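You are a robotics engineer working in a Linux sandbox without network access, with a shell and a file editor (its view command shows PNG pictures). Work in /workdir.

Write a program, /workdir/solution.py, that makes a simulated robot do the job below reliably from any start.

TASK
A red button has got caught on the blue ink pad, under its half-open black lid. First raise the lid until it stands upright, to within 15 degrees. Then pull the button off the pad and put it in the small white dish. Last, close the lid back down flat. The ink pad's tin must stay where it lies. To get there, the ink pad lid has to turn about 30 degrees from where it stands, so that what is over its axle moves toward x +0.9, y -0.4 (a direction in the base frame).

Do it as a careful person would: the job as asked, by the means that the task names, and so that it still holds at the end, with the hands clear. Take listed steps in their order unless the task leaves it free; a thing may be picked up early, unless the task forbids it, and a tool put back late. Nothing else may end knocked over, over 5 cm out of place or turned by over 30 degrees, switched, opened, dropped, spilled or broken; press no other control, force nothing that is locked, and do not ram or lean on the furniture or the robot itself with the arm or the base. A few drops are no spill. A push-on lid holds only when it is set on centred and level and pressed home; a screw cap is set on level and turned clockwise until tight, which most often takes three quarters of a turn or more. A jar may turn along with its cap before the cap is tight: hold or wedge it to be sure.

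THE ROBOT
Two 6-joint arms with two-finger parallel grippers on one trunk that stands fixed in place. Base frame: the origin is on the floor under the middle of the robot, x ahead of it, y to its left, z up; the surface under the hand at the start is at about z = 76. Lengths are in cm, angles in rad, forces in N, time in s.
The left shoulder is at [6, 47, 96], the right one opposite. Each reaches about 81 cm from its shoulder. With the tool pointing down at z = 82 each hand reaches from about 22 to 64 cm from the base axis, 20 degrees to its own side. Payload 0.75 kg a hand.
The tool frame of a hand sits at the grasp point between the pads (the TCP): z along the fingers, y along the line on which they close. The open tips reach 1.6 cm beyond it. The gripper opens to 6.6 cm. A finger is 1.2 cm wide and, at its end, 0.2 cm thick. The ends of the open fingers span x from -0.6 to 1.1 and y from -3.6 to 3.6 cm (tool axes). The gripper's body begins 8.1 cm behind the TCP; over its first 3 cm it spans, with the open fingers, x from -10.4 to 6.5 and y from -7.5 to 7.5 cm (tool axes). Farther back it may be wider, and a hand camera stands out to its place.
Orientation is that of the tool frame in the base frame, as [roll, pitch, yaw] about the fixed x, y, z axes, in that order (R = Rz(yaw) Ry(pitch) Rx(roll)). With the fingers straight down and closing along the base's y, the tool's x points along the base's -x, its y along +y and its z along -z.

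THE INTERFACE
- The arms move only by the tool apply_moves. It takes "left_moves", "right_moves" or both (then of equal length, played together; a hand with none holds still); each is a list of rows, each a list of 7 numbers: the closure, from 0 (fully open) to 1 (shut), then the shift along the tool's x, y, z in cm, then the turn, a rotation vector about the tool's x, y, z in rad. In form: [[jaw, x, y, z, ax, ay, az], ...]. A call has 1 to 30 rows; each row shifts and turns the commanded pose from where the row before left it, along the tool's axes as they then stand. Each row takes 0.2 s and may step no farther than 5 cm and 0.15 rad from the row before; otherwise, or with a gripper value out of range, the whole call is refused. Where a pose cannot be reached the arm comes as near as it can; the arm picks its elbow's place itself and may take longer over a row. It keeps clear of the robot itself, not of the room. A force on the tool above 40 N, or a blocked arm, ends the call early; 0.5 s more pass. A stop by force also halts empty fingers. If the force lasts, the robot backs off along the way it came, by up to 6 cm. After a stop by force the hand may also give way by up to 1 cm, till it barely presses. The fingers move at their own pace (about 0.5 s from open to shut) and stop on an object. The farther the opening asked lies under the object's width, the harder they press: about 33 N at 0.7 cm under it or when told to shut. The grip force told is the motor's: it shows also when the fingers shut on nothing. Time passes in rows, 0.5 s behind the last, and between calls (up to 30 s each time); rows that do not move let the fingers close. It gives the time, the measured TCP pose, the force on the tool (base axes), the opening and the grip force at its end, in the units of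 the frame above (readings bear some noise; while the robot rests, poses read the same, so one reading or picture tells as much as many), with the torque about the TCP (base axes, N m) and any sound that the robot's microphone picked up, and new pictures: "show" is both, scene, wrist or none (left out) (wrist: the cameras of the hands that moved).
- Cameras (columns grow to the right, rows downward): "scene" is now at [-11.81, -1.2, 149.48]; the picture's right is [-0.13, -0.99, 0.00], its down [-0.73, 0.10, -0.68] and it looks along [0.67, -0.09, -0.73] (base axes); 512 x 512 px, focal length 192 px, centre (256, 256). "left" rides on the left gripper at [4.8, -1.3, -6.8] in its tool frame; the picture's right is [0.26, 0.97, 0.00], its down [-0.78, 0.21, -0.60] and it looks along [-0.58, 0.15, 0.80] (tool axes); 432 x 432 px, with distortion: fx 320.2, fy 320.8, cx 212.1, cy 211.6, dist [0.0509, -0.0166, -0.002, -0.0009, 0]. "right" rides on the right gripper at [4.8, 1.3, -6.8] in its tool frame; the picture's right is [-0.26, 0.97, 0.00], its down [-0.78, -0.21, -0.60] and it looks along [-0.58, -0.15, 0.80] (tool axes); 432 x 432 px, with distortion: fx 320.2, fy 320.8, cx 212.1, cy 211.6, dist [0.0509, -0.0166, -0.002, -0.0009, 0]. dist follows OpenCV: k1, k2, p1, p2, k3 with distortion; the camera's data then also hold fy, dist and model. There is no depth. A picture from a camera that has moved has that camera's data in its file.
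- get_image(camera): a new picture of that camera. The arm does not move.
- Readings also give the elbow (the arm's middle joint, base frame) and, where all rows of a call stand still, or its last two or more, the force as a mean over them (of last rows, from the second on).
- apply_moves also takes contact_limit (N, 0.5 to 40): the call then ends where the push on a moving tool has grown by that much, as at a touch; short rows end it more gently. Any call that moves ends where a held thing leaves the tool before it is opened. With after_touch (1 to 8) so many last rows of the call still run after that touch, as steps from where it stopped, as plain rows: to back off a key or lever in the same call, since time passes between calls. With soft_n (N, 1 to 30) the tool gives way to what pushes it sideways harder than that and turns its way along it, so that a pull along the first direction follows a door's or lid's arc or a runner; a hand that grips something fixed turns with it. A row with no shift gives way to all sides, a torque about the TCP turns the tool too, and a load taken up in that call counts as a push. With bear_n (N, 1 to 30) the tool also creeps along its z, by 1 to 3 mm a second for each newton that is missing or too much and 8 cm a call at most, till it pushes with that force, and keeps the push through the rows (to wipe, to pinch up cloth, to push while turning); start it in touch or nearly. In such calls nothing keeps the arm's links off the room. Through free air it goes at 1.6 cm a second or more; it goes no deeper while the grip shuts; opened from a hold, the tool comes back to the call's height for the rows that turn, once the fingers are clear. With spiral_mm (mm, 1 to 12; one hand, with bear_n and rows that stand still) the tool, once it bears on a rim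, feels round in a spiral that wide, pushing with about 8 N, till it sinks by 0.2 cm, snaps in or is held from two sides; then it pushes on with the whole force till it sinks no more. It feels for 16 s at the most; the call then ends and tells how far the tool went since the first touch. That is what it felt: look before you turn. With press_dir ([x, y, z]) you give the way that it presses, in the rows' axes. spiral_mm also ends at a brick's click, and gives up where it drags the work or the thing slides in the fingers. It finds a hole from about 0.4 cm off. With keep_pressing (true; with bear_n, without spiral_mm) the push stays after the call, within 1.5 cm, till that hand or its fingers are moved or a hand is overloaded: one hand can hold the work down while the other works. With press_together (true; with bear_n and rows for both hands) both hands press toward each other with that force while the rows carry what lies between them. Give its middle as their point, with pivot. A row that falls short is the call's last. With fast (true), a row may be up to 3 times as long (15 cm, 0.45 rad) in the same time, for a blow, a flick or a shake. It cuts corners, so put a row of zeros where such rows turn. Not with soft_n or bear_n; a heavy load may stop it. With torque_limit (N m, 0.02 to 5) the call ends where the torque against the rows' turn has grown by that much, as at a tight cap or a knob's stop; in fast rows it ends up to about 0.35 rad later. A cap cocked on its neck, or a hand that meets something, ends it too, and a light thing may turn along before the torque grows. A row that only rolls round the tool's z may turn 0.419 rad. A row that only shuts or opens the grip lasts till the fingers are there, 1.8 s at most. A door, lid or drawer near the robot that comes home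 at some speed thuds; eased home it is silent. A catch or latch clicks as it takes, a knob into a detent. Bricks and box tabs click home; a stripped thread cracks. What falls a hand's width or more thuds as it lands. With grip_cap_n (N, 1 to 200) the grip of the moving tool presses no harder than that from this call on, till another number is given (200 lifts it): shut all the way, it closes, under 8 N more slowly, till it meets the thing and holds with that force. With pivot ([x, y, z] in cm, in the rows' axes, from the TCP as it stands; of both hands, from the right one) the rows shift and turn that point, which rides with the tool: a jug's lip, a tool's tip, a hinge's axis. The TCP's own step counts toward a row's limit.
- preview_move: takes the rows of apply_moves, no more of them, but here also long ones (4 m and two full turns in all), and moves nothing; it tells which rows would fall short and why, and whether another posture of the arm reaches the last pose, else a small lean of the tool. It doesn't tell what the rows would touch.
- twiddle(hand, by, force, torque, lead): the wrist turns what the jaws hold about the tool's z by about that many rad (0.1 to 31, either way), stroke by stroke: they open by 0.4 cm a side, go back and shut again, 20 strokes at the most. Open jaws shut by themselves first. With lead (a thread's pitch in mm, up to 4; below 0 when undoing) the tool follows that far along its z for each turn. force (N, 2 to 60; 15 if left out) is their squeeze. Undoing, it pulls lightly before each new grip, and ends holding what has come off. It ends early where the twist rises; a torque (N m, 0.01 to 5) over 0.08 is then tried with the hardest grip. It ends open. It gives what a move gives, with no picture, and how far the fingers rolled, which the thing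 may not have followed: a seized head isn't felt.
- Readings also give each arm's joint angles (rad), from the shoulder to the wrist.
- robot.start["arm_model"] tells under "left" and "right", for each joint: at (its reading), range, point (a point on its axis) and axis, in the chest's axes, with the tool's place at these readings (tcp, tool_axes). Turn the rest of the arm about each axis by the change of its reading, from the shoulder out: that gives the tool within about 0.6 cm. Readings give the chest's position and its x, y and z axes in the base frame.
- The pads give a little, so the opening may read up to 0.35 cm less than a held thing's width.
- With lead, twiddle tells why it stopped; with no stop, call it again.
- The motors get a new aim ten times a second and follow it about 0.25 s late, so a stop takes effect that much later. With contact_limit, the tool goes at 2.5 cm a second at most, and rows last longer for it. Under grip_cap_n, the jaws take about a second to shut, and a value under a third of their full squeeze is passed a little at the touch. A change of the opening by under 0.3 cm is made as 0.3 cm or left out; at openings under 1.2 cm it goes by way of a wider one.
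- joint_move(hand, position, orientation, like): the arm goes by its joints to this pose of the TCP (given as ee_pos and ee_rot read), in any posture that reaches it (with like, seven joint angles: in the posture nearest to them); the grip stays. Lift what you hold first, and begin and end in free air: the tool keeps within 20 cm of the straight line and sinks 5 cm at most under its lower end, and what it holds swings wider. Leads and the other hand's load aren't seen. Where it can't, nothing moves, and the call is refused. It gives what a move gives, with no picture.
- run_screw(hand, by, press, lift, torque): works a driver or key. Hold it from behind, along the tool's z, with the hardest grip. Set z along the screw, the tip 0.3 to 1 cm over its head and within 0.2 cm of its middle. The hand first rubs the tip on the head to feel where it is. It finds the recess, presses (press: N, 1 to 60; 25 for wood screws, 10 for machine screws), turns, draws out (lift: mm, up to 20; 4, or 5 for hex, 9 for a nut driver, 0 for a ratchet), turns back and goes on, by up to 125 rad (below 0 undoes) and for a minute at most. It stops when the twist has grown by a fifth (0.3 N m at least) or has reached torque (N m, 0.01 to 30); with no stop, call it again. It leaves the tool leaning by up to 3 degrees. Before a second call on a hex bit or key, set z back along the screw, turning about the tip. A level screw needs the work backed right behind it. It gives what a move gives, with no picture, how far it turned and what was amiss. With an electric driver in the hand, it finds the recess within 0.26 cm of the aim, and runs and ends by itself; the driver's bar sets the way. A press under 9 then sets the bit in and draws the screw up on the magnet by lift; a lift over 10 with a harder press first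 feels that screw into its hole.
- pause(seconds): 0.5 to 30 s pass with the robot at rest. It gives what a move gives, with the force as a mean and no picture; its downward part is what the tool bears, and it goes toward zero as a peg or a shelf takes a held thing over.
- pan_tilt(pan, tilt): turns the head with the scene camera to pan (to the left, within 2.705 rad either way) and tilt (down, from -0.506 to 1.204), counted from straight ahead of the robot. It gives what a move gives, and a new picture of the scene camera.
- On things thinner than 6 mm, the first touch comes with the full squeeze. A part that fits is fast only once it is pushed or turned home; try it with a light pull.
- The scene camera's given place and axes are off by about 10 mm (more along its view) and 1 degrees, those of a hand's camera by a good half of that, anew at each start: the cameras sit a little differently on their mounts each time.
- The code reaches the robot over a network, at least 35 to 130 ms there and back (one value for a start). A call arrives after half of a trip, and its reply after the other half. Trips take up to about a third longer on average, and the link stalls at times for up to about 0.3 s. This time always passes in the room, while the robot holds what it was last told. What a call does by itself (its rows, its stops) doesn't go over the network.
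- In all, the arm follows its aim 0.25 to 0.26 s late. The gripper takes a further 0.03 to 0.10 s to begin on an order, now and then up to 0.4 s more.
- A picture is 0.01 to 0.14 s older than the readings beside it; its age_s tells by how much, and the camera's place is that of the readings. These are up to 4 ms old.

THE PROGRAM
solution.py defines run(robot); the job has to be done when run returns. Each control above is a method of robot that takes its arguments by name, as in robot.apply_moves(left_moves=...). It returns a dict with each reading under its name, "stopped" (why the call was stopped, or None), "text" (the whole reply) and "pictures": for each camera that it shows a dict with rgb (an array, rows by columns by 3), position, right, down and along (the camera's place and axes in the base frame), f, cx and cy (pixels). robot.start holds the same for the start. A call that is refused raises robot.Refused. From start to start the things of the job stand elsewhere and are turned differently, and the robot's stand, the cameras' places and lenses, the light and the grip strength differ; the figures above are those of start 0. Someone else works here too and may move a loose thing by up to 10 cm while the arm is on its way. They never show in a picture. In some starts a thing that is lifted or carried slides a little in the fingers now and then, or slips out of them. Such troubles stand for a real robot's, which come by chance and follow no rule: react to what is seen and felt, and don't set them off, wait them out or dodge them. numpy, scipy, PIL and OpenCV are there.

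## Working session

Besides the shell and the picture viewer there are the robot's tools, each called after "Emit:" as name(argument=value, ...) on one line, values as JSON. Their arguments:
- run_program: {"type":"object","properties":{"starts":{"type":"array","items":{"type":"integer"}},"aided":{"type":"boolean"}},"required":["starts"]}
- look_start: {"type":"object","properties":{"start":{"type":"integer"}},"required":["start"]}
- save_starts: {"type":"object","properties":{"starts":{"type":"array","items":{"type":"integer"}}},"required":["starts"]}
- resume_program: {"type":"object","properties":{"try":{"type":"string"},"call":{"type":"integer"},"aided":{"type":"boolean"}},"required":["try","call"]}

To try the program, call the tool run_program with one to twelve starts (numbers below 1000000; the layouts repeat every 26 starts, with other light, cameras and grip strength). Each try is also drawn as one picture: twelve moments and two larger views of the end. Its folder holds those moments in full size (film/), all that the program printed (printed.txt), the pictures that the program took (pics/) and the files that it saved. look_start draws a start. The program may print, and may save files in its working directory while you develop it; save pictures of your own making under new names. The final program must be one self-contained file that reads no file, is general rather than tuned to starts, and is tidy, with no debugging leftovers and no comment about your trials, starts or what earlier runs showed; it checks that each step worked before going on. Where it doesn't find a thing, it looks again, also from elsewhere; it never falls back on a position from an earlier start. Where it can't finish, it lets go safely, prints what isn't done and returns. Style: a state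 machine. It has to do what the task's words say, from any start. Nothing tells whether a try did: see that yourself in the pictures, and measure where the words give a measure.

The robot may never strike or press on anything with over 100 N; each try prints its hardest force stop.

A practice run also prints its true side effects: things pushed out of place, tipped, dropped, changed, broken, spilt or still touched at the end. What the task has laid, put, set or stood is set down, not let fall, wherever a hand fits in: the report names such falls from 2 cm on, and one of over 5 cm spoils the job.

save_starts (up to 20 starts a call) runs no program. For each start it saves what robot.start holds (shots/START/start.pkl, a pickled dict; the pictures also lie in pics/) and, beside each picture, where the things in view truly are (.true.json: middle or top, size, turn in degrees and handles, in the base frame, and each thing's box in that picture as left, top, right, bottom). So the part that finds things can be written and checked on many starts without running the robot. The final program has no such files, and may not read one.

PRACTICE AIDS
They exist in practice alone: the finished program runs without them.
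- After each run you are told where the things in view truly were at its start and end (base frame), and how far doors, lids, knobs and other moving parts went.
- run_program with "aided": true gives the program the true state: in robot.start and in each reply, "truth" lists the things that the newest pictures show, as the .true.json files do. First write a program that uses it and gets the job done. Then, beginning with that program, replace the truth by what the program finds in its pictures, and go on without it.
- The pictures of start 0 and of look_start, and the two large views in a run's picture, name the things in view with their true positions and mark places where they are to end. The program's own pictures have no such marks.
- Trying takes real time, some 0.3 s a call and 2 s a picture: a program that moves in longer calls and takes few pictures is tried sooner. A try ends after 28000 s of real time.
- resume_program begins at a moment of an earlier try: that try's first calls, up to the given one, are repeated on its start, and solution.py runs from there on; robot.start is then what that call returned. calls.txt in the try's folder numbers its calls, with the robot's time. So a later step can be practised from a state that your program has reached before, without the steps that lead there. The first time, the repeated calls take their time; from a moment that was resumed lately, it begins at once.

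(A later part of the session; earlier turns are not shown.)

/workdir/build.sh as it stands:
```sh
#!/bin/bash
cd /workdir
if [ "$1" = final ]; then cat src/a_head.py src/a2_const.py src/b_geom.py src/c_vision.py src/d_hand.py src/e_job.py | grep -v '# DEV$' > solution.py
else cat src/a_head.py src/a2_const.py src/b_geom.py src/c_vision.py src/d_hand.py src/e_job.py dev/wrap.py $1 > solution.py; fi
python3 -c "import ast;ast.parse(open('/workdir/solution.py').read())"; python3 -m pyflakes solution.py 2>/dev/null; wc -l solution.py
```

```bash
cd /workdir && cat src/e_job.py
```

```text
# ---------------------------------------------------------------- room for the hand

def hand_points(opening):
    """Points all over the fingers and the underside of the hand, in the tip frame."""
    finger = np.concatenate([finger_corners(opening, depth) for depth in (0, 0.5, 1, 1.6, 2.3, 3, 4, 5, 6, 7, 8.5)])
    undersides = [np.stack(np.meshgrid(*np.linspace(low[:2], high[:2], 8).T, high[2]), -1).reshape(-1, 3)
                  for low, high in (HAND_BODY, HAND_CAMERA)]
    return np.concatenate([finger, finger * [1, -1, 1], *undersides])


def gap_to_box(points, box):
    return np.linalg.norm(np.maximum(np.maximum(box[0] - points, points - box[1]), 0), axis=1).min()


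def gap_to_dish(points, dish):
    above = points[:, 2] - dish[2]
    radius = np.interp(above, [-DISH_HEIGHT, -1.0], [DISH_FOOT, sum(DISH_RIM)])
    return np.maximum(np.linalg.norm((points - dish)[:, :2], axis=1) - radius, above).min()


def lookout(point, axes):
    """A pose with these axes from which the hand's camera sees point between the open fingers."""
    return Pose(point - 8 * forward_of(axes) + 10 * UP, axes)


# ---------------------------------------------------------------- the job

class Job:
    """The state machine. Each state does one step, checks it, and returns the next state."""

    STEPS = ("raise the lid", "put the button in the dish", "close the lid")

    def __init__(self, robot):
        self.robot, self.hands = robot, [Hand(robot, side) for side in ("left", "right")]
        self.pad, self.lid = None, rad(60)
        self.button, self.dish = None, None
        self.pick_lean = 0.0
        self.calibrated, self.done, self.visits = False, set(), Counter()

    def run(self):
        state = self.calibrate
        while state is not None:
            self.visits[state.__name__] += 1
            if self.visits[state.__name__] > MOST_VISITS:
                state = self.give_up
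            print("==", state.__name__)  # DEV
            try:
                state = state()
            except (Trouble, self.robot.Refused) as trouble:
                print(f"{state.__name__}: {trouble}")
                state = None if state == self.give_up else self.recover
        left = [step for step in self.STEPS if step not in self.done]
        print("Not done: " + "; ".join(left) if left else "Done.")

    # ------------------------------------------------------------ states

    def calibrate(self):
        """Park the hands, and find where each camera sits from its picture of the fingers."""
        for hand in self.hands:
            hand.set_opening(FULL_OPENING)
            hand.travel(hand.home)
        for hand in self.hands:
            fits = []
            for shift in ([0, 0, 0], [-4, 0, -6], [-2, -0.3 * hand.home.p[1], -6]):
                if fits:
                    hand.travel(hand.home.moved(shift))
                view = hand.look()
                view.fingers = None
                fits.append(find_fingers(view, hand.mount, hand.opening))
                print("      fingers", fits[-1].params, fits[-1].support)  # DEV
                if fits[-1].support > 0.9:
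                    break
            hand.mount = Pose(max(fits, key=Fit.merit).params, hand.mount.R)
        self.calibrated = True
        return self.find_pad

    def find_pad(self):
        for view in self.surveys():
            for felt in felts_in(view):
                self.pad = felt
                if self.in_reach(felt.p) and self.inspect_pad(self.lid_hand()):
                    return self.next_step()
        self.pad = None
        print("The ink pad is nowhere to be seen.")
        return self.give_up

    def raise_lid(self):
        """Turn the lid toward upright with the fingertips, unless the last look found it so."""
        low, high = UPRIGHT_RANGE
        if low < self.lid < high:
            self.done.add("raise the lid")
            return self.next_step()
        if not LOWEST_PUSH < self.lid < FARTHEST_PULL:
            print("The lid lies too low to get a finger under it.")
            return self.give_up
        hand = self.lid_hand()
        if self.lid < low:
            self.push_lid(hand, UPRIGHT)
        else:
            self.pull_lid(hand, UPRIGHT + rad(3))
        self.lid = UPRIGHT
        return self.raise_lid if self.inspect_pad(hand) else self.find_pad

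    def find_dish(self):
        for view in self.surveys():
            dish, score = dishes_in(view, self.pad.p, 32, 0.0)[0]
            print("      dish", dish, score)  # DEV
            if score > 0.24:
                errors = [felt.p - self.pad.p for felt in felts_in(view) if apart(felt.p, self.pad.p) < 5]
                self.dish = dish - (errors[0] if errors else 0)
                return self.next_step()
        print("The dish is nowhere to be seen.")
        return self.give_up

    def find_button(self):
        """Look where the button was last, then at every red spot, and tell whether it is in the dish."""
        for guess in self.button_guesses():
            hand = max(self.hands, key=lambda hand: self.aptness(hand, guess))
            axes = hand.tip.R if apart(hand.tip.p, guess) < 6 else attitude(hand.outward(guess))
            self.bring(hand, lookout(guess, axes))
            view = hand.look()
            if self.measure_button(view, guess, 15):
                if apart(self.button, guess) > 5:
                    return self.find_button
                if self.lies_in_dish(view):
                    self.done.add("put the button in the dish")
                    return self.close_lid
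                return self.grasp
        print("The button is nowhere to be seen.")
        return self.give_up if self.button is None or self.on_pad(self.button) else self.close_lid

    def grasp(self):
        """Bring the fingertips down beside the button by sight, take it by its rim and lift it."""
        hand, pose = self.choose_grasp()
        if not hand.righted and not self.on_pad(self.button):
            self.inspect_pad(hand)
        self.bring(hand, lookout(self.button, pose.R))
        view = hand.look()
        if self.on_pad(self.button) and not (self.measure_pad(hand, view) and abs(self.lid - rad(90)) < rad(14)):
            self.done.discard("raise the lid")
            return self.find_pad
        if not self.measure_button(view, self.button, 4):
            return self.find_button
        self.pick_lean = lean_of(pose.R)
        ahead = forward_of(pose.R) * np.interp(self.pick_lean, *GRIP_AHEAD)
        hand.set_opening(PICK_OPENING)
        hand.travel(Pose(self.button + 3 * UP, pose.R))
        for _ in range(4):
            if not self.measure_button(hand.look(), self.button, 1.5):
                return self.recover
            if apart(hand.tip.p, self.button + ahead) < 0.3 and hand.tip.p[2] < self.button[2] + 1.5:
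                break
            hand.settle(Pose(self.button + ahead + UP, pose.R), 0.25)
        touch = self.button + ahead + UP * (FINGER_HEEL[1] + FINGER_HEEL[0] * np.sin(self.pick_lean) - BUTTON[1])
        hand.move(Pose(touch + 0.5 * UP, pose.R), GENTLE)
        hand.feel_down(touch[2], 0.4)
        view = hand.look(); self.measure_button(view, self.button, 1.5); print("      LOW", hand.side, "lean", np.degrees(self.pick_lean).round(), "touch", touch, "tip", hand.tip.p, "button in tip frame", hand.tip.local(self.button))  # DEV
        hand.set_opening(2 * sum(BUTTON) + 0.4, 2)
        hand.set_opening(0.0, 4)
        print("      gripped", hand.opening, hand.tip.p, hand.force)  # DEV
        if not hand.holds_button():
            return self.recover
        hand.move(hand.leaned_into_reach(Pose(at_height(hand.tip.p, CARRYING), pose.R)), GENTLE)
        return self.carry if hand.holds_button() else self.recover

    def carry(self):
        """Take the button to the dish, low above the table, and measure the dish from there."""
        hand = self.holder()
        pose = self.choose_release(hand, self.dish - DISH_DEPTH * UP)[1]
        if pose is None:
            return self.hand_on
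        expected, back = self.dish, -forward_of(pose.R)
        self.carry_to(hand, Pose(at_height(expected, HOVERING) + 3 * back, pose.R))
        if not self.measure_dish(hand.look(), expected, 12):
            hand.move(hand.leaned_into_reach(Pose(expected + 7 * back + 6 * UP, pose.R)), STEADY)
            if not self.measure_dish(hand.look(), expected, 12):
                self.dish = None
                return self.find_dish
        if not hand.holds_button():
            return self.recover
        return self.set_down if apart(self.dish, expected) < 2.5 else self.carry

    def set_down(self):
        hand = self.holder()
        hand.settle(Pose(self.dish + 1.8 * UP, hand.tip.R), 0.6, STEADY)
        self.release(hand, self.dish - DISH_DEPTH * UP, 0.3)
        return self.find_button

    def hand_on(self):
        """Lay the button on the table between the arms, for the one that reaches the dish."""
        self.lay_aside(self.holder())
        return self.find_button

    def close_lid(self):
        """Pull the lid over till it drops, and press it flat if it stays ajar."""
        hand = self.lid_hand()
        if not self.inspect_pad(hand):
            return self.find_pad
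        if self.lid < FLAT:
            self.done.add("close the lid")
            return self.withdraw
        if self.lid > FARTHEST_PULL:
            print("The lid has fallen too far open to get a finger under it.")
            return self.give_up
        self.pull_lid(hand, rad(35) if self.lid > rad(60) else rad(-2))
        self.lid = 0.0
        return self.close_lid

    def withdraw(self):
        for hand in self.hands:
            self.park(hand)

    def recover(self):
        """Open any hand that is empty, lift it clear, and take up the job where it stands."""
        for hand in self.hands:
            if hand.closure == 1.0 and not hand.holds_button():
                self.button = at_height(hand.tip.p, TABLE + 0.8)
                hand.move(hand.leaned_into_reach(hand.tip.moved(0.5 * UP)), GENTLE)
                hand.set_opening(PICK_OPENING)
            height = CARRYING if hand.holds_button() else OVERHEAD
            if hand.tip.p[2] < height - 1:
                hand.move(hand.leaned_into_reach(Pose(at_height(hand.tip.p, height), hand.tip.R)), STEADY)
        return self.next_step()

    def give_up(self):
        """Lay down what is held and draw the hands back."""
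        if self.holder():
            self.lay_aside(self.holder())
        return self.withdraw()

    def next_step(self):
        if not self.calibrated:
            return self.calibrate
        if self.pad is None:
            return self.find_pad
        if "raise the lid" not in self.done:
            return self.raise_lid
        if "put the button in the dish" in self.done:
            return self.close_lid
        if self.dish is None:
            return self.find_dish
        if self.holder():
            return self.carry
        return self.grasp if self.button is not None and not self.visits["grasp"] else self.find_button

    # ------------------------------------------------------------ looking

    def surveys(self):
        """Views of the table: from the head, straight and turned, then from the empty hands."""
        for pan in (0.0, 0.3, -0.3):
            for hand in self.hands:
                self.park(hand)
            yield View(self.robot.pan_tilt(pan=pan, tilt=0.95)["pictures"]["scene"])
        for hand in self.hands:
            for place in TABLE_LOOKOUTS if not hand.holds_button() else []:
                self.bring(hand, Pose(place * np.sign(hand.home.p), attitude(0.0)))
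                yield hand.look()

    def button_guesses(self):
        last = self.pad.place([0, 0, FELT[1][2]]) if self.button is None else self.button
        yield last
        for view in self.surveys():
            spots = [spot for spot in buttons_in(view, TABLE + 0.8) if apart(spot, last) < 30 and self.in_reach(spot)]
            yield from sorted(spots, key=lambda spot: apart(spot, last))[:2]

    def inspect_pad(self, hand):
        """Measure the pad from in front of it; where that fails, from other places."""
        for place in PAD_LOOKOUTS:
            self.bring(hand, Pose(self.pad.place(place), attitude(self.pad_heading())))
            view = hand.look()
            if self.measure_pad(hand, view) and apart(hand.tip.p, self.pad.place(place)) < 4:
                if self.button is None:
                    self.measure_button(view, self.pad.place([0, 0, FELT[1][2]]), 6)
                return True
        return False

    def measure_pad(self, hand, view):
        """Take the pad's place and the lid's angle from a view.

        The pad lies level on the table, so the view also rights the hand's height and tilt.
        """
        fit = fit_pad(view, self.pad, self.lid)
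        print("      pad fit", round(fit.support, 2), fit.count, fit.params[:3], np.degrees(fit.params[3:]))  # DEV
        if fit.support < 0.75 or fit.count < 80:
            return False
        tip_at_pad = fit.model.camera_at(fit.params) * hand.mount.inverse()
        axes = hand.tip.R @ tip_at_pad.R.T
        heading = turn(UP * bearing(axes[:, 0] + np.cross(axes[:, 1], UP)))
        hand.right_to(Pose(at_height(hand.tip.p, TABLE + tip_at_pad.p[2]), heading @ tip_at_pad.R))
        self.pad, self.lid = hand.tip * tip_at_pad.inverse(), fit.params[6]
        view.pose = hand.tip * hand.mount
        print("      pad", self.pad.p, round(np.degrees(self.pad_heading()), 1), "righting", hand.righting.p, np.degrees(turn_between(np.eye(3), hand.righting.R)))  # DEV
        return True

    def confirm_pad(self, hand):
        """Measure the pad from where the hand is, and tell whether it is about as it was."""
        pad, lid = self.pad, self.lid
        return self.measure_pad(hand, hand.look()) and apart(self.pad.p, pad.p) < 2.5 and abs(self.lid - lid) < rad(6)

    def measure_button(self, view, near, within):
        for spot in sorted(buttons_in(view, near[2]), key=lambda spot: apart(spot, near)):
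            if apart(spot, near) < within and np.linalg.norm(spot - view.pose.p) < 30:
                fit = fit_button(view, spot)
                print("      button fit", round(fit.support, 2), fit.count, fit.params[:3], np.degrees(fit.params[3:]))  # DEV
                least = 0.7 if self.button is not None and apart(spot, self.button) < 2 else 0.86
                if fit.support > least and fit.count > 45 and -1.5 < fit.params[2] - TABLE < DISH_HEIGHT + 1:
                    self.button = fit.params[:3]
                    return True
        return False

    def measure_dish(self, view, near, within):
        fits = [fit_dish(view, spot) for spot, score in dishes_in(view, near, within, 0.6) if score > 0.12]
        for fit in sorted(fits, key=Fit.merit, reverse=True):
            print("      dish fit", round(fit.support, 2), fit.count, fit.params[:3], np.degrees(fit.params[3:]))  # DEV
            if fit.support > 0.7 and fit.count >= 35:
                self.dish = fit.params[:3]
                return True
        return False

    def lies_in_dish(self, view):
        """Whether this view's line of sight to the button ends on the dish's floor."""
        self.measure_dish(view, self.button, 8)
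        spot = view.on_level(view.pixels(view.pose.local(self.button)), self.dish[2] - DISH_DEPTH + BUTTON[1])
        print("      in dish?", spot - self.dish)  # DEV
        return apart(spot, self.dish) < DISH_FOOT + 0.6

    # ------------------------------------------------------------ choosing

    def holder(self):
        return next((hand for hand in self.hands if hand.holds_button()), None)

    def pad_heading(self):
        return bearing(self.pad.R[:, 0])

    def on_pad(self, point):
        return (np.abs(self.pad.local(point)[:2]) < TIN[1][:2]).all()

    def in_reach(self, point):
        return any(hand.reaches(Pose(point, attitude(hand.outward(point), MOST_LEAN))) for hand in self.hands)

    def aptness(self, hand, point):
        """How well a hand is placed for a point: by its reach, and by being there already."""
        return hand.chain.slack(Pose(point, FINGERS_DOWN)) + 20 * (apart(hand.tip.p, point) < 6)

    def lid_hand(self):
        pose = Pose(self.pad.place(HINGE), attitude(self.pad_heading(), PUSH_LEAN))
        return max(self.hands, key=lambda hand: hand.chain.slack(pose))

    def room(self, pose, opening):
        """The hand's least distance from the lid, and from the tin and the dish unless it works in them."""
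        points = pose.place(hand_points(opening))
        gaps = [gap_to_box((self.pad * lid_frame(self.lid)).local(points), LID)]
        if not self.on_pad(pose.p):
            gaps.append(gap_to_box(self.pad.local(points), TIN))
        if self.dish is not None and apart(pose.p, self.dish) > DISH_FOOT:
            gaps.append(gap_to_dish(points, self.dish))
        return min(gaps)

    def choose_pose(self, hand, point, heading, lean, room):
        """The cost and the pose nearest to this heading and lean that reaches point with this much room."""
        options = [(np.inf, None)]
        for swing in rad(np.arange(-90, 91, 15)):
            for tilt in np.linspace(0, MOST_LEAN, 16):
                pose = Pose(point, attitude(heading + swing, tilt))
                if hand.reaches(pose):
                    cramped = max(0.0, room - self.room(pose, PICK_OPENING))
                    options.append((abs(tilt - lean) + 0.2 * abs(swing) + cramped, pose))
        return min(options, key=lambda option: option[0])

    def choose_release(self, hand, point):
        heading = (hand.outward(point) + hand.outward(self.button)) / 2
        return self.choose_pose(hand, point, heading, self.pick_lean, 2.0)

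    def choose_grasp(self):
        """The hand and pose that suit the button best, and if possible the dish too."""
        options = []
        for hand in self.hands:
            heading = self.pad_heading() if self.on_pad(self.button) else hand.outward(self.button)
            cost, pose = self.choose_pose(hand, self.button, heading, 0.0, 1.0)
            onward = self.choose_release(hand, self.dish - DISH_DEPTH * UP)[0]
            print("      option", hand.side, round(cost, 2), round(onward, 2), pose and (round(np.degrees(bearing(np.cross(pose.R[:, 1], UP)))), round(np.degrees(lean_of(pose.R))), self.room(pose, PICK_OPENING)))  # DEV
            options.append((cost + 0.5 * min(onward, 2.0), hand, pose))
        cost, hand, pose = min(options, key=lambda option: option[0])
        if pose is None:
            raise Trouble("neither hand reaches the button")
        return hand, pose

    # ------------------------------------------------------------ moving

    def park(self, hand):
        if apart(hand.tip.p, hand.home.p) < 3:
            return
        if hand.holds_button():
            self.carry_to(hand, Pose(at_height(hand.home.p, CARRYING), attitude(hand.outward(hand.home.p))))
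        else:
            hand.travel(hand.home)

    def bring(self, hand, pose):
        """Park the other hand, and take this one to a pose, wide open."""
        for other in self.hands:
            if other is not hand:
                self.park(other)
        hand.travel(pose)
        if hand.closure > 0:
            hand.set_opening(FULL_OPENING, 2)

    def push_lid(self, hand, angle):
        """Turn the lid up to angle with the open fingers' fronts against its rim, either side of its tab.

        The fronts slope back a little and slide upward on the rim, so that it can't jam and shove the tin.
        """
        axes, slope = attitude(self.pad_heading(), PUSH_LEAN), np.tan(PUSH_LEAN - np.arctan(FINGER_FRONT))

        def against(angle, gap=0.0):
            rim, overlap = lid_frame(angle).place([LID[0][0], 0, 0]), np.interp(angle, rad([60, 90]), [2.0, 1.5])
            place = rim + [overlap * slope - FINGER_HALF_WIDTH - gap, 0.0, -overlap]
            return hand.leaned_into_reach(Pose(self.pad.place(place), axes))

        hand.move(against(self.lid, 3.0), STEADY)
        if self.visits["raise_lid"] <= CLOSE_LOOKS and not self.confirm_pad(hand):
            return
        hand.settle(against(self.lid, 1.0), 0.5)
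        hand.follow([against(self.lid, 0.5)] + [against(now) for now in np.arange(self.lid, angle, rad(2))]
                    + [against(angle)] * 2)
        hand.move(against(angle, 3.0), STEADY)

    def pull_lid(self, hand, angle):
        """Turn the lid down to angle with the fingertips on its top face."""
        axes = attitude(self.pad_heading())

        def against(angle, gap=0.0):
            edge, slant = lid_frame(angle).place([LID[0][0], 0.0, LID[1][2]]), min(angle, rad(90))
            place = edge + lid_frame(slant).R @ [1.8, 0.0, FINGER_HALF_WIDTH * np.sin(slant) + gap]
            return hand.leaned_into_reach(Pose(self.pad.place(place), axes))

        hand.set_opening(1.5)
        hand.travel(against(self.lid, 3.0))
        hand.settle(against(self.lid, 2.0), 0.5)
        hand.follow([against(self.lid, gap) for gap in (1.5, 1.0, 0.5)]
                    + [against(now) for now in np.arange(self.lid, angle, rad(-3))] + [against(angle)])
        hand.move(against(angle, 2.0), GENTLE)

    def carry_to(self, hand, goal):
        """Carry the button low: straight, or round the front of the pad, or else over the top."""
        start, goal = hand.tip, hand.leaned_into_reach(goal)
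        front = [self.pad.place([-5.0, y, CARRYING - TABLE])
                 for y in (self.pad.local(start.p)[1], np.clip(self.pad.local(goal.p)[1], -12, 12))]
        for corners in ([], front[:1], front):
            stops = [start, *(hand.leaned_into_reach(Pose(corner, start.R)) for corner in corners), goal]
            rooms = [self.room(here.toward(there, part), hand.opening)
                     for here, there in zip(stops, stops[1:]) for part in np.linspace(0, 1, 12)]
            print("      route", len(corners), np.round(rooms, 1))  # DEV
            if min(rooms) > min(1.0, rooms[0] - 0.05, rooms[-1] - 0.05):
                for stop in stops[1:]:
                    hand.move(stop, STEADY)
                return
        hand.travel(goal)

    def release(self, hand, floor, doubt):
        """Set the held button down on a level surface, whose height may be off by doubt, and let go."""
        axes = hand.tip.R
        dip = sum(BUTTON) * abs(np.sin(lean_of(axes) - self.pick_lean))
        touch = floor + UP * (dip + BUTTON[1])
        hand.move(Pose(touch + UP * (doubt + 0.15), axes), GENTLE)
        hand.feel_down(touch[2], doubt)
        self.button = at_height(hand.tip.p, floor[2] + BUTTON[1])
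        hand.set_opening(hand.opening + 0.6, 2)
        hand.set_opening(PICK_OPENING)
        hand.move(hand.leaned_into_reach(hand.tip.moved(4 * UP)), GENTLE)

    def lay_aside(self, hand):
        """Set the button on the bare table, at a place that both arms reach."""
        things = [thing for thing in (self.pad.p, self.dish) if thing is not None]
        places = [np.array([x, y, TABLE]) for x in (30.0, 24.0) for y in (0.0, 6.0, -6.0)]
        place = max(places, key=lambda place: min(14, *(apart(place, thing) for thing in things)))
        pose = self.choose_release(hand, place)[1]
        self.carry_to(hand, Pose(at_height(place, CARRYING), pose.R))
        self.release(hand, place, 1.0)


def run(robot):
    Job(robot).run()
```

```bash
cd /workdir && sed -i 's/if fit.support < 0.75 or fit.count < 80:/if fit.support < 0.79 or fit.count < 80:/' src/e_job.py && ./build.sh && ls runs | tail -3 && cat dev/sum.py
```

```text
1276 solution.py
019_start213
020_start212
021_start212
import sys,re,glob,numpy as np
for d in sorted(glob.glob(f'/workdir/runs/{sys.argv[1]}_*'),key=lambda d:int(d.split('start')[-1])):
    t=open(d+'/printed.txt').read()
    st=re.findall(r'^== (\w+)',t,re.M); story=' '.join(st).replace('calibrate find_pad raise_lid raise_lid find_dish','..').replace('close_lid close_lid withdraw','..')
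    pads=[np.array(eval(x)) for x in re.findall(r'truth ink pad (\[.*?\])',t)]; lids=[float(x) for x in re.findall(r'truth ink pad lid \[.*?\] None None (\S+)',t)]
    dishes=[np.array(eval(x)) for x in re.findall(r'truth white bead dish (\[.*?\])',t)]
    b=re.findall(r'truth button (\[.*?\])',t)
    pre=t.split('== grasp')[0]; p1=[np.array(eval(x)) for x in re.findall(r'truth ink pad (\[.*?\])',pre)]; l1=re.findall(r'truth ink pad lid \[.*?\] None None (\S+)',pre)
    s=f"{d.split('start')[-1]}: {story}"
    if pads: s+=f" | y{pads[0][1]:.0f} tin {np.linalg.norm(p1[-1]-pads[0]):.1f}/{np.linalg.norm(pads[-1]-pads[0]):.1f} lid {l1[-1]}/{max(lids)}/{lids[-1]} dish {np.linalg.norm(dishes[-1]-dishes[0]):.1f} btn {(np.array(eval(b[-1]))-dishes[-1]).round(1)}"
    s+=' pics %d'%len(re.findall(r'^    pic',t,re.M))
    print(s)
    for m in re.finditer(r'LOW (\w)\w* lean (\S+) touch \[(.*?)\] tip \[(.*?)\] button in tip frame (\[.*?\])',t): print('     ',m[1],m[2],'dz %.2f'%(float(m[4].split()[2])-float(m[3].split()[2])),m[5],re.search(r'gripped (\S+)',t[m.end():])[1] if 'gripped' in t[m.end():] else '')
    for l in t.splitlines():
        if re.search(r'^\w+: |nowhere|Not done|Error|too low',l): print('     !',l[:130])
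```

Emit:
run_program(starts=[210,221,212,213,220,230,232,233], aided=true)

```text
start 210: the program ran to its end; ended at 125 s after 68 calls; force stops 0; side effects: none; picture: runs/022_start210/film.png
truly, at the start (base frame, cm): ink pad lid middle [42.6, -6.0, 80.3], turned to 59.7 degrees (shut 0.0, open 180.0); button middle [40.8, -3.8, 77.4], turned 101.0 degrees; bead dish top [49.5, 11.3, 77.0], turned -90.0 degrees; ink pad middle [40.5, -5.0, 76.6], turned -115.0 degrees; white bead dish middle [49.5, 11.3, 77.8], turned -90.0 degrees
truly, at the end (base frame, cm): ink pad lid middle [40.6, -5.0, 77.4], turned to -0.0 degrees (shut 0.0, open 180.0); button middle [48.9, 11.8, 77.2], turned 77.0 degrees; bead dish top [49.6, 11.4, 77.0], turned -89.0 degrees; coral floss skein middle [49.5, 36.2, 76.7], turned -92.0 degrees; teal floss skein middle [51.9, 36.0, 76.7], turned -89.0 degrees; yellow floss skein middle [54.3, 35.8, 76.7], turned -90.0 degrees; floss tray middle [54.5, 36.0, 77.1], turned -90.0 degrees; ink pad middle [40.6, -5.1, 76.6], turned -114.0 degrees; white bead dish middle [49.6, 11.4, 77.8], turned -89.0 degrees; tailor's chalk middle [56.2, -44.4, 76.3], turned -55.0 degrees; small findings box lid middle [60.1, -9.9, 78.1], turned 137.0 degrees
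truly, parts that move: ink pad lid turns from 0 (shut) to 180 (open) degrees: 59.7 at the start, -0 to 93.3 on the way, -0 at the end; seed bead organiser lid turns from 0 (shut) to 180 (open) degrees: -0 at the start, -0 to -0 on the way, -0 at the end; cut bead organiser lid turns from 0 (shut) to 180 (open) degrees: -0 at the start, -0 to -0 on the way, -0 at the end

start 221: the program ran to its end; ended at 122 s after 67 calls; force stops 0; side effects: none; picture: runs/022_start221/film.png
truly, at the start (base frame, cm): ink pad lid middle [42.6, -6.0, 80.3], turned to 59.7 degrees (shut 0.0, open 180.0); button middle [42.1, -2.9, 77.4], turned -139.0 degrees; bead dish top [49.5, 11.3, 77.0], turned -90.0 degrees; white bead dish middle [49.5, 11.3, 77.8], turned -90.0 degrees; ink pad middle [40.5, -5.0, 76.6], turned -115.0 degrees; coral floss skein middle [49.5, 36.2, 76.7], turned -92.0 degrees; teal floss skein middle [51.9, 36.0, 76.7], turned -89.0 degrees; yellow floss skein middle [54.3, 35.8, 76.7], turned -90.0 degrees; floss tray middle [54.5, 36.0, 77.1], turned -90.0 degrees; small findings box lid middle [60.1, -9.8, 78.1], turned 137.0 degrees
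truly, at the end (base frame, cm): ink pad lid middle [40.6, -4.8, 77.4], turned to -0.0 degrees (shut 0.0, open 180.0); button middle [49.2, 11.7, 77.2], turned -163.0 degrees; bead dish top [49.5, 11.4, 77.0], turned -91.0 degrees; coral floss skein middle [49.5, 36.2, 76.7], turned -92.0 degrees; teal floss skein middle [51.9, 36.0, 76.7], turned -89.0 degrees; yellow floss skein middle [54.3, 35.8, 76.7], turned -90.0 degrees; floss tray middle [54.5, 36.0, 77.1], turned -90.0 degrees; white bead dish middle [49.5, 11.4, 77.8], turned -91.0 degrees; ink pad middle [40.7, -4.8, 76.6], turned -115.0 degrees; tailor's chalk middle [56.2, -44.3, 76.3], turned -55.0 degrees; small findings box lid middle [60.1, -9.8, 78.1], turned 137.0 degrees; small findings box middle [60.1, -9.8, 77.3], turned 137.0 degrees
truly, parts that move: ink pad lid turns from 0 (shut) to 180 (open) degrees: 59.7 at the start, -0 to 94.8 on the way, -0 at the end; seed bead organiser lid turns from 0 (shut) to 180 (open) degrees: -0 at the start, -0 to -0 on the way, -0 at the end; cut bead organiser lid turns from 0 (shut) to 180 (open) degrees: -0 at the start, -0 to -0 on the way, -0 at the end

start 212: the program ran to its end; ended at 128 s after 73 calls; force stops 0; side effects: none; picture: runs/022_start212/film.png
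truly, at the start (base frame, cm): ink pad lid middle [42.6, -1.0, 80.3], turned to 59.7 degrees (shut 0.0, open 180.0); button middle [41.6, 2.1, 77.4], turned -173.0 degrees; bead dish top [49.5, 16.3, 77.0], turned -90.0 degrees; ink pad middle [40.5, 0.0, 76.6], turned -115.0 degrees; white bead dish middle [49.5, 16.3, 77.8], turned -90.0 degrees; small findings box lid middle [60.1, -4.8, 78.1], turned 137.0 degrees; small findings box middle [60.1, -4.8, 77.3], turned 137.0 degrees; coral floss skein middle [49.5, 41.2, 76.7], turned -92.0 degrees; teal floss skein middle [51.9, 41.0, 76.7], turned -89.0 degrees; yellow floss skein middle [54.3, 40.8, 76.7], turned -90.0 degrees; floss tray middle [54.5, 41.0, 77.1], turned -90.0 degrees; black felt sheet middle [67.4, -4.8, 76.4], turned -90.0 degrees
truly, at the end (base frame, cm): ink pad lid middle [40.5, 0.0, 77.4], turned to -0.0 degrees (shut 0.0, open 180.0); bead dish top [49.6, 16.4, 77.0], turned -90.0 degrees; coral floss skein middle [49.5, 41.2, 76.7], turned -92.0 degrees; white bead dish middle [49.6, 16.4, 77.8], turned -90.0 degrees; teal floss skein middle [51.9, 41.0, 76.7], turned -89.0 degrees; yellow floss skein middle [54.3, 40.8, 76.7], turned -90.0 degrees; floss tray middle [54.5, 41.0, 77.1], turned -90.0 degrees; tailor's chalk middle [56.2, -39.3, 76.3], turned -55.0 degrees; ink pad middle [40.5, 0.0, 76.6], turned -115.0 degrees
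truly, parts that move: ink pad lid turns from 0 (shut) to 180 (open) degrees: 59.7 at the start, -0 to 93.3 on the way, -0 at the end; seed bead organiser lid turns from 0 (shut) to 180 (open) degrees: -0 at the start, -0 to -0 on the way, -0 at the end; cut bead organiser lid turns from 0 (shut) to 180 (open) degrees: -0 at the start, -0 to -0 on the way, -0 at the end

start 213: the program ran to its end; ended at 129 s after 71 calls; force stops 0; side effects: none; picture: runs/022_start213/film.png
truly, at the start (base frame, cm): ink pad lid middle [42.6, -11.0, 80.3], turned to 59.7 degrees (shut 0.0, open 180.0); button middle [40.3, -12.7, 77.4], turned 175.0 degrees; bead dish top [49.5, 6.3, 77.0], turned -90.0 degrees; ink pad middle [40.5, -10.0, 76.6], turned -115.0 degrees; white bead dish middle [49.5, 6.3, 77.8], turned -90.0 degrees; small findings box lid middle [60.1, -14.8, 78.1], turned 137.0 degrees; small findings box middle [60.1, -14.8, 77.3], turned 137.0 degrees
truly, at the end (base frame, cm): ink pad lid middle [40.5, -10.1, 77.4], turned to -0.0 degrees (shut 0.0, open 180.0); bead dish top [49.5, 6.3, 77.0], turned -90.0 degrees; coral floss skein middle [49.5, 31.2, 76.7], turned -92.0 degrees; ink pad middle [40.5, -10.1, 76.6], turned -115.0 degrees; teal floss skein middle [51.9, 31.0, 76.7], turned -89.0 degrees; yellow floss skein middle [54.3, 30.8, 76.7], turned -90.0 degrees; floss tray middle [54.5, 31.0, 77.1], turned -90.0 degrees; white bead dish middle [49.5, 6.3, 77.8], turned -90.0 degrees; tailor's chalk middle [56.2, -49.3, 76.3], turned -55.0 degrees; small hoop inner ring middle [55.0, 50.5, 76.5], turned -90.0 degrees; small hoop outer ring middle [55.7, 50.5, 76.5], turned -90.0 degrees; small findings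 box middle [60.1, -14.8, 77.3], turned 137.0 degrees
truly, parts that move: ink pad lid turns from 0 (shut) to 180 (open) degrees: 59.7 at the start, -0 to 91.9 on the way, -0 at the end; seed bead organiser lid turns from 0 (shut) to 180 (open) degrees: -0 at the start, -0 to -0 on the way, -0 at the end; cut bead organiser lid turns from 0 (shut) to 180 (open) degrees: -0 at the start, -0 to -0 on the way, -0 at the end

start 220: the program ran to its end; ended at 132 s after 76 calls; force stops 0; side effects: none; picture: runs/022_start220/film.png
truly, at the start (base frame, cm): ink pad lid middle [42.6, -11.0, 80.3], turned to 59.7 degrees (shut 0.0, open 180.0); button middle [40.5, -12.9, 77.4], turned -100.0 degrees; bead dish top [49.5, 6.3, 77.0], turned -90.0 degrees; ink pad middle [40.5, -10.0, 76.6], turned -115.0 degrees; white bead dish middle [49.5, 6.3, 77.8], turned -90.0 degrees; tailor's chalk middle [56.2, -49.4, 76.3], turned -55.0 degrees; cut bead organiser lid middle [69.7, -27.3, 78.6], turned to -0.0 degrees (shut 0.0, open 180.0); cut bead organiser middle [69.8, -27.2, 77.5], turned 137.0 degrees; black felt sheet middle [67.4, -14.8, 76.4], turned -90.0 degrees; grid mat middle [70.8, -15.0, 76.1], turned -90.0 degrees; coral floss skein middle [49.5, 31.2, 76.7], turned -92.0 degrees; teal floss skein middle [51.9, 31.0, 76.7], turned -89.0 degrees
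truly, at the end (base frame, cm): ink pad lid middle [40.4, -10.3, 77.4], turned to -0.0 degrees (shut 0.0, open 180.0); bead dish top [49.6, 6.2, 77.0], turned -90.0 degrees; coral floss skein middle [49.5, 31.2, 76.7], turned -92.0 degrees; teal floss skein middle [51.9, 31.0, 76.7], turned -89.0 degrees; yellow floss skein middle [54.3, 30.8, 76.7], turned -90.0 degrees; floss tray middle [54.5, 31.0, 77.1], turned -90.0 degrees; white bead dish middle [49.6, 6.2, 77.8], turned -90.0 degrees; small hoop inner ring middle [55.0, 50.5, 76.5], turned -90.0 degrees; small hoop outer ring middle [55.7, 50.5, 76.5], turned -90.0 degrees; tailor's chalk middle [56.2, -49.4, 76.3], turned -55.0 degrees; small findings box lid middle [60.1, -14.9, 78.1], turned 137.0 degrees; small findings box middle [60.1, -14.9, 77.3], turned 137.0 degrees
truly, parts that move: ink pad lid turns from 0 (shut) to 180 (open) degrees: 59.7 at the start, -0 to 94 on the way, -0 at the end; cut bead organiser lid turns from 0 (shut) to 180 (open) degrees: -0 at the start, -0 to -0 on the way, -0 at the end; seed bead organiser lid turns from 0 (shut) to 180 (open) degrees: -0 at the start, -0 to -0 on the way, -0 at the end

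start 230: the program ran to its end; ended at 120 s after 66 calls; force stops 0; side effects: none; picture: runs/022_start230/film.png
truly, at the start (base frame, cm): ink pad lid middle [42.6, -11.0, 80.3], turned to 59.7 degrees (shut 0.0, open 180.0); button middle [39.7, -13.4, 77.4], turned -117.0 degrees; bead dish top [49.5, 6.3, 77.0], turned -90.0 degrees; ink pad middle [40.5, -10.0, 76.6], turned -115.0 degrees; white bead dish middle [49.5, 6.3, 77.8], turned -90.0 degrees; small findings box lid middle [60.1, -14.9, 78.1], turned 137.0 degrees; small findings box middle [60.1, -14.9, 77.3], turned 137.0 degrees; black felt sheet middle [67.4, -14.8, 76.4], turned -90.0 degrees; cut bead organiser lid middle [69.7, -27.3, 78.6], turned to -0.0 degrees (shut 0.0, open 180.0); cut bead organiser middle [69.8, -27.2, 77.5], turned 137.0 degrees; tailor's chalk middle [56.2, -49.4, 76.3], turned -55.0 degrees; seed bead organiser lid middle [67.8, -6.0, 78.6], turned to -0.0 degrees (shut 0.0, open 180.0); coral floss skein middle [49.5, 31.2, 76.7], turned -92.0 degrees
truly, at the end (base frame, cm): ink pad lid middle [40.5, -10.0, 77.4], turned to -0.0 degrees (shut 0.0, open 180.0); bead dish top [49.5, 6.3, 77.0], turned -90.0 degrees; coral floss skein middle [49.5, 31.2, 76.7], turned -92.0 degrees; ink pad middle [40.5, -10.0, 76.6], turned -115.0 degrees; teal floss skein middle [51.9, 31.0, 76.7], turned -89.0 degrees; yellow floss skein middle [54.3, 30.8, 76.7], turned -90.0 degrees; floss tray middle [54.5, 31.0, 77.1], turned -90.0 degrees; white bead dish middle [49.5, 6.3, 77.8], turned -90.0 degrees; tailor's chalk middle [56.2, -49.4, 76.3], turned -55.0 degrees; small hoop inner ring middle [55.0, 50.5, 76.5], turned -90.0 degrees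; small hoop outer ring middle [55.7, 50.5, 76.5], turned -90.0 degrees; small findings box lid middle [60.1, -14.9, 78.1], turned 137.0 degrees; small findings box middle [60.1, -14.9, 77.3], turned 137.0 degrees
truly, parts that move: ink pad lid turns from 0 (shut) to 180 (open) degrees: 59.7 at the start, -0 to 91.8 on the way, -0 at the end; cut bead organiser lid turns from 0 (shut) to 180 (open) degrees: -0 at the start, -0 to -0 on the way, -0 at the end; seed bead organiser lid turns from 0 (shut) to 180 (open) degrees: -0 at the start, -0 to -0 on the way, -0 at the end

start 232: the program ran to its end; ended at 127 s after 68 calls; force stops 0; side effects: none; picture: runs/022_start232/film.png
truly, at the start (base frame, cm): ink pad lid middle [42.6, -11.0, 80.3], turned to 59.7 degrees (shut 0.0, open 180.0); button middle [41.8, -8.8, 77.4], turned -104.0 degrees; bead dish top [49.5, 6.3, 77.0], turned -90.0 degrees; white bead dish middle [49.5, 6.3, 77.8], turned -90.0 degrees; ink pad middle [40.5, -10.0, 76.6], turned -115.0 degrees
truly, at the end (base frame, cm): ink pad lid middle [40.6, -9.8, 77.4], turned to -0.0 degrees (shut 0.0, open 180.0); bead dish top [49.5, 6.3, 77.0], turned -90.0 degrees; coral floss skein middle [49.5, 31.2, 76.7], turned -92.0 degrees; ink pad middle [40.6, -9.9, 76.6], turned -115.0 degrees; teal floss skein middle [51.9, 31.0, 76.7], turned -89.0 degrees; yellow floss skein middle [54.3, 30.8, 76.7], turned -90.0 degrees; floss tray middle [54.5, 31.0, 77.1], turned -90.0 degrees; white bead dish middle [49.5, 6.3, 77.8], turned -90.0 degrees; small hoop inner ring middle [55.0, 50.5, 76.5], turned -90.0 degrees; small hoop outer ring middle [55.7, 50.5, 76.5], turned -90.0 degrees; tailor's chalk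 middle [56.2, -49.4, 76.3], turned -55.0 degrees; small findings box lid middle [60.1, -14.9, 78.1], turned 137.0 degrees; small findings box middle [60.1, -14.9, 77.3], turned 137.0 degrees
truly, parts that move: ink pad lid turns from 0 (shut) to 180 (open) degrees: 59.7 at the start, -0 to 93.4 on the way, -0 at the end; seed bead organiser lid turns from 0 (shut) to 180 (open) degrees: -0 at the start, -0 to -0 on the way, -0 at the end; cut bead organiser lid turns from 0 (shut) to 180 (open) degrees: -0 at the start, -0 to -0 on the way, -0 at the end

start 233: the program ran to its end; ended at 126 s after 66 calls; force stops 0; side effects: none; picture: runs/022_start233/film.png
truly, at the start (base frame, cm): ink pad lid middle [42.6, -11.0, 80.3], turned to 59.7 degrees (shut 0.0, open 180.0); button middle [41.0, -10.6, 77.4], turned 4.0 degrees; bead dish top [49.5, 6.3, 77.0], turned -90.0 degrees; white bead dish middle [49.5, 6.3, 77.8], turned -90.0 degrees; ink pad middle [40.5, -10.0, 76.6], turned -115.0 degrees; coral floss skein middle [49.5, 31.2, 76.7], turned -92.0 degrees; teal floss skein middle [51.9, 31.0, 76.7], turned -89.0 degrees; yellow floss skein middle [54.3, 30.8, 76.7], turned -90.0 degrees; floss tray middle [54.5, 31.0, 77.1], turned -90.0 degrees; small findings box lid middle [60.1, -14.8, 78.1], turned 137.0 degrees; small findings box middle [60.1, -14.8, 77.3], turned 137.0 degrees; seed bead organiser lid middle [67.8, -6.0, 78.6], turned to -0.0 degrees (shut 0.0, open 180.0)
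truly, at the end (base frame, cm): ink pad lid middle [40.7, -9.6, 77.4], turned to -0.0 degrees (shut 0.0, open 180.0); bead dish top [49.5, 6.3, 77.0], turned -90.0 degrees; coral floss skein middle [49.5, 31.2, 76.7], turned -92.0 degrees; teal floss skein middle [51.9, 31.0, 76.7], turned -89.0 degrees; ink pad middle [40.8, -9.6, 76.6], turned -115.0 degrees; yellow floss skein middle [54.3, 30.8, 76.7], turned -90.0 degrees; floss tray middle [54.5, 31.0, 77.1], turned -90.0 degrees; white bead dish middle [49.5, 6.3, 77.8], turned -90.0 degrees; tailor's chalk middle [56.2, -49.3, 76.3], turned -55.0 degrees; small hoop inner ring middle [55.0, 50.5, 76.5], turned -90.0 degrees; small hoop outer ring middle [55.7, 50.5, 76.5], turned -90.0 degrees; small findings box lid middle [60.1, -14.8, 78.1], turned 137.0 degrees; small findings box middle [60.1, -14.8, 77.3], turned 137.0 degrees
truly, parts that move: ink pad lid turns from 0 (shut) to 180 (open) degrees: 59.7 at the start, -0 to 93.2 on the way, -0 at the end; seed bead organiser lid turns from 0 (shut) to 180 (open) degrees: -0 at the start, -0 to -0 on the way, -0 at the end; cut bead organiser lid turns from 0 (shut) to 180 (open) degrees: -0 at the start, -0 to -0 on the way, -0 at the end
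```

```bash
cd /workdir && python3 dev/sum.py 022; grep -h '!!' runs/022_*/printed.txt | sed 's/call [0-9]*//' | sort | uniq -c
```

```text
210: .. grasp carry carry set_down find_button .. | y-5 tin 0.1/0.1 lid 93.1/93.3/-0.0 dish 0.1 btn [-0.7  0.4 -0.6] pics 16
      l 21.0 dz 0.11 [ 0.52 -0.28  0.03] 2.06
212: .. grasp carry set_down find_button .. | y0 tin 0.0/0.0 lid 93.1/93.3/-0.0 dish 0.1 btn [-0.1  0.3 -0.6] pics 17
      l 3.0 dz 0.11 [ 0.04 -0.09 -0.06] 2.06
213: .. grasp carry set_down find_button .. | y-10 tin 0.0/0.1 lid 91.7/91.9/-0.0 dish 0.0 btn [ 0.5  0.3 -0.6] pics 17
      r 6.0 dz 0.04 [ 0.25  0.06 -0.07] 2.05
220: .. grasp carry set_down find_button .. | y-10 tin 0.0/0.3 lid 93.6/94.0/-0.0 dish 0.1 btn [ 0.4  0.  -0.6] pics 17
      r 12.0 dz 0.12 [0.44 0.05 0.01] 2.05
221: .. grasp carry set_down find_button .. | y-5 tin 0.1/0.3 lid 94.5/94.8/-0.0 dish 0.1 btn [-0.3  0.3 -0.6] pics 15
      l 18.0 dz 0.12 [ 0.26 -0.07  0.11] 2.04
230: .. grasp carry set_down find_button .. | y-10 tin 0.0/0.0 lid 91.6/91.8/-0.0 dish 0.0 btn [ 0.2  0.2 -0.6] pics 15
      r 9.0 dz 0.07 [ 0.19  0.04 -0.02] 2.05
232: .. grasp carry set_down find_button .. | y-10 tin 0.0/0.1 lid 93.2/93.4/-0.0 dish 0.0 btn [ 1.   0.5 -0.6] pics 15
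      r 3.0 dz 0.06 [ 0.05 -0.03 -0.04] 2.05
233: .. grasp carry set_down find_button .. | y-10 tin 0.0/0.5 lid 93.0/93.2/-0.0 dish 0.0 btn [ 0.2  0.5 -0.6] pics 15
      r 3.0 dz 0.08 [ 0.16 -0.03 -0.09] 2.07
      8    !!  heard: thud
```

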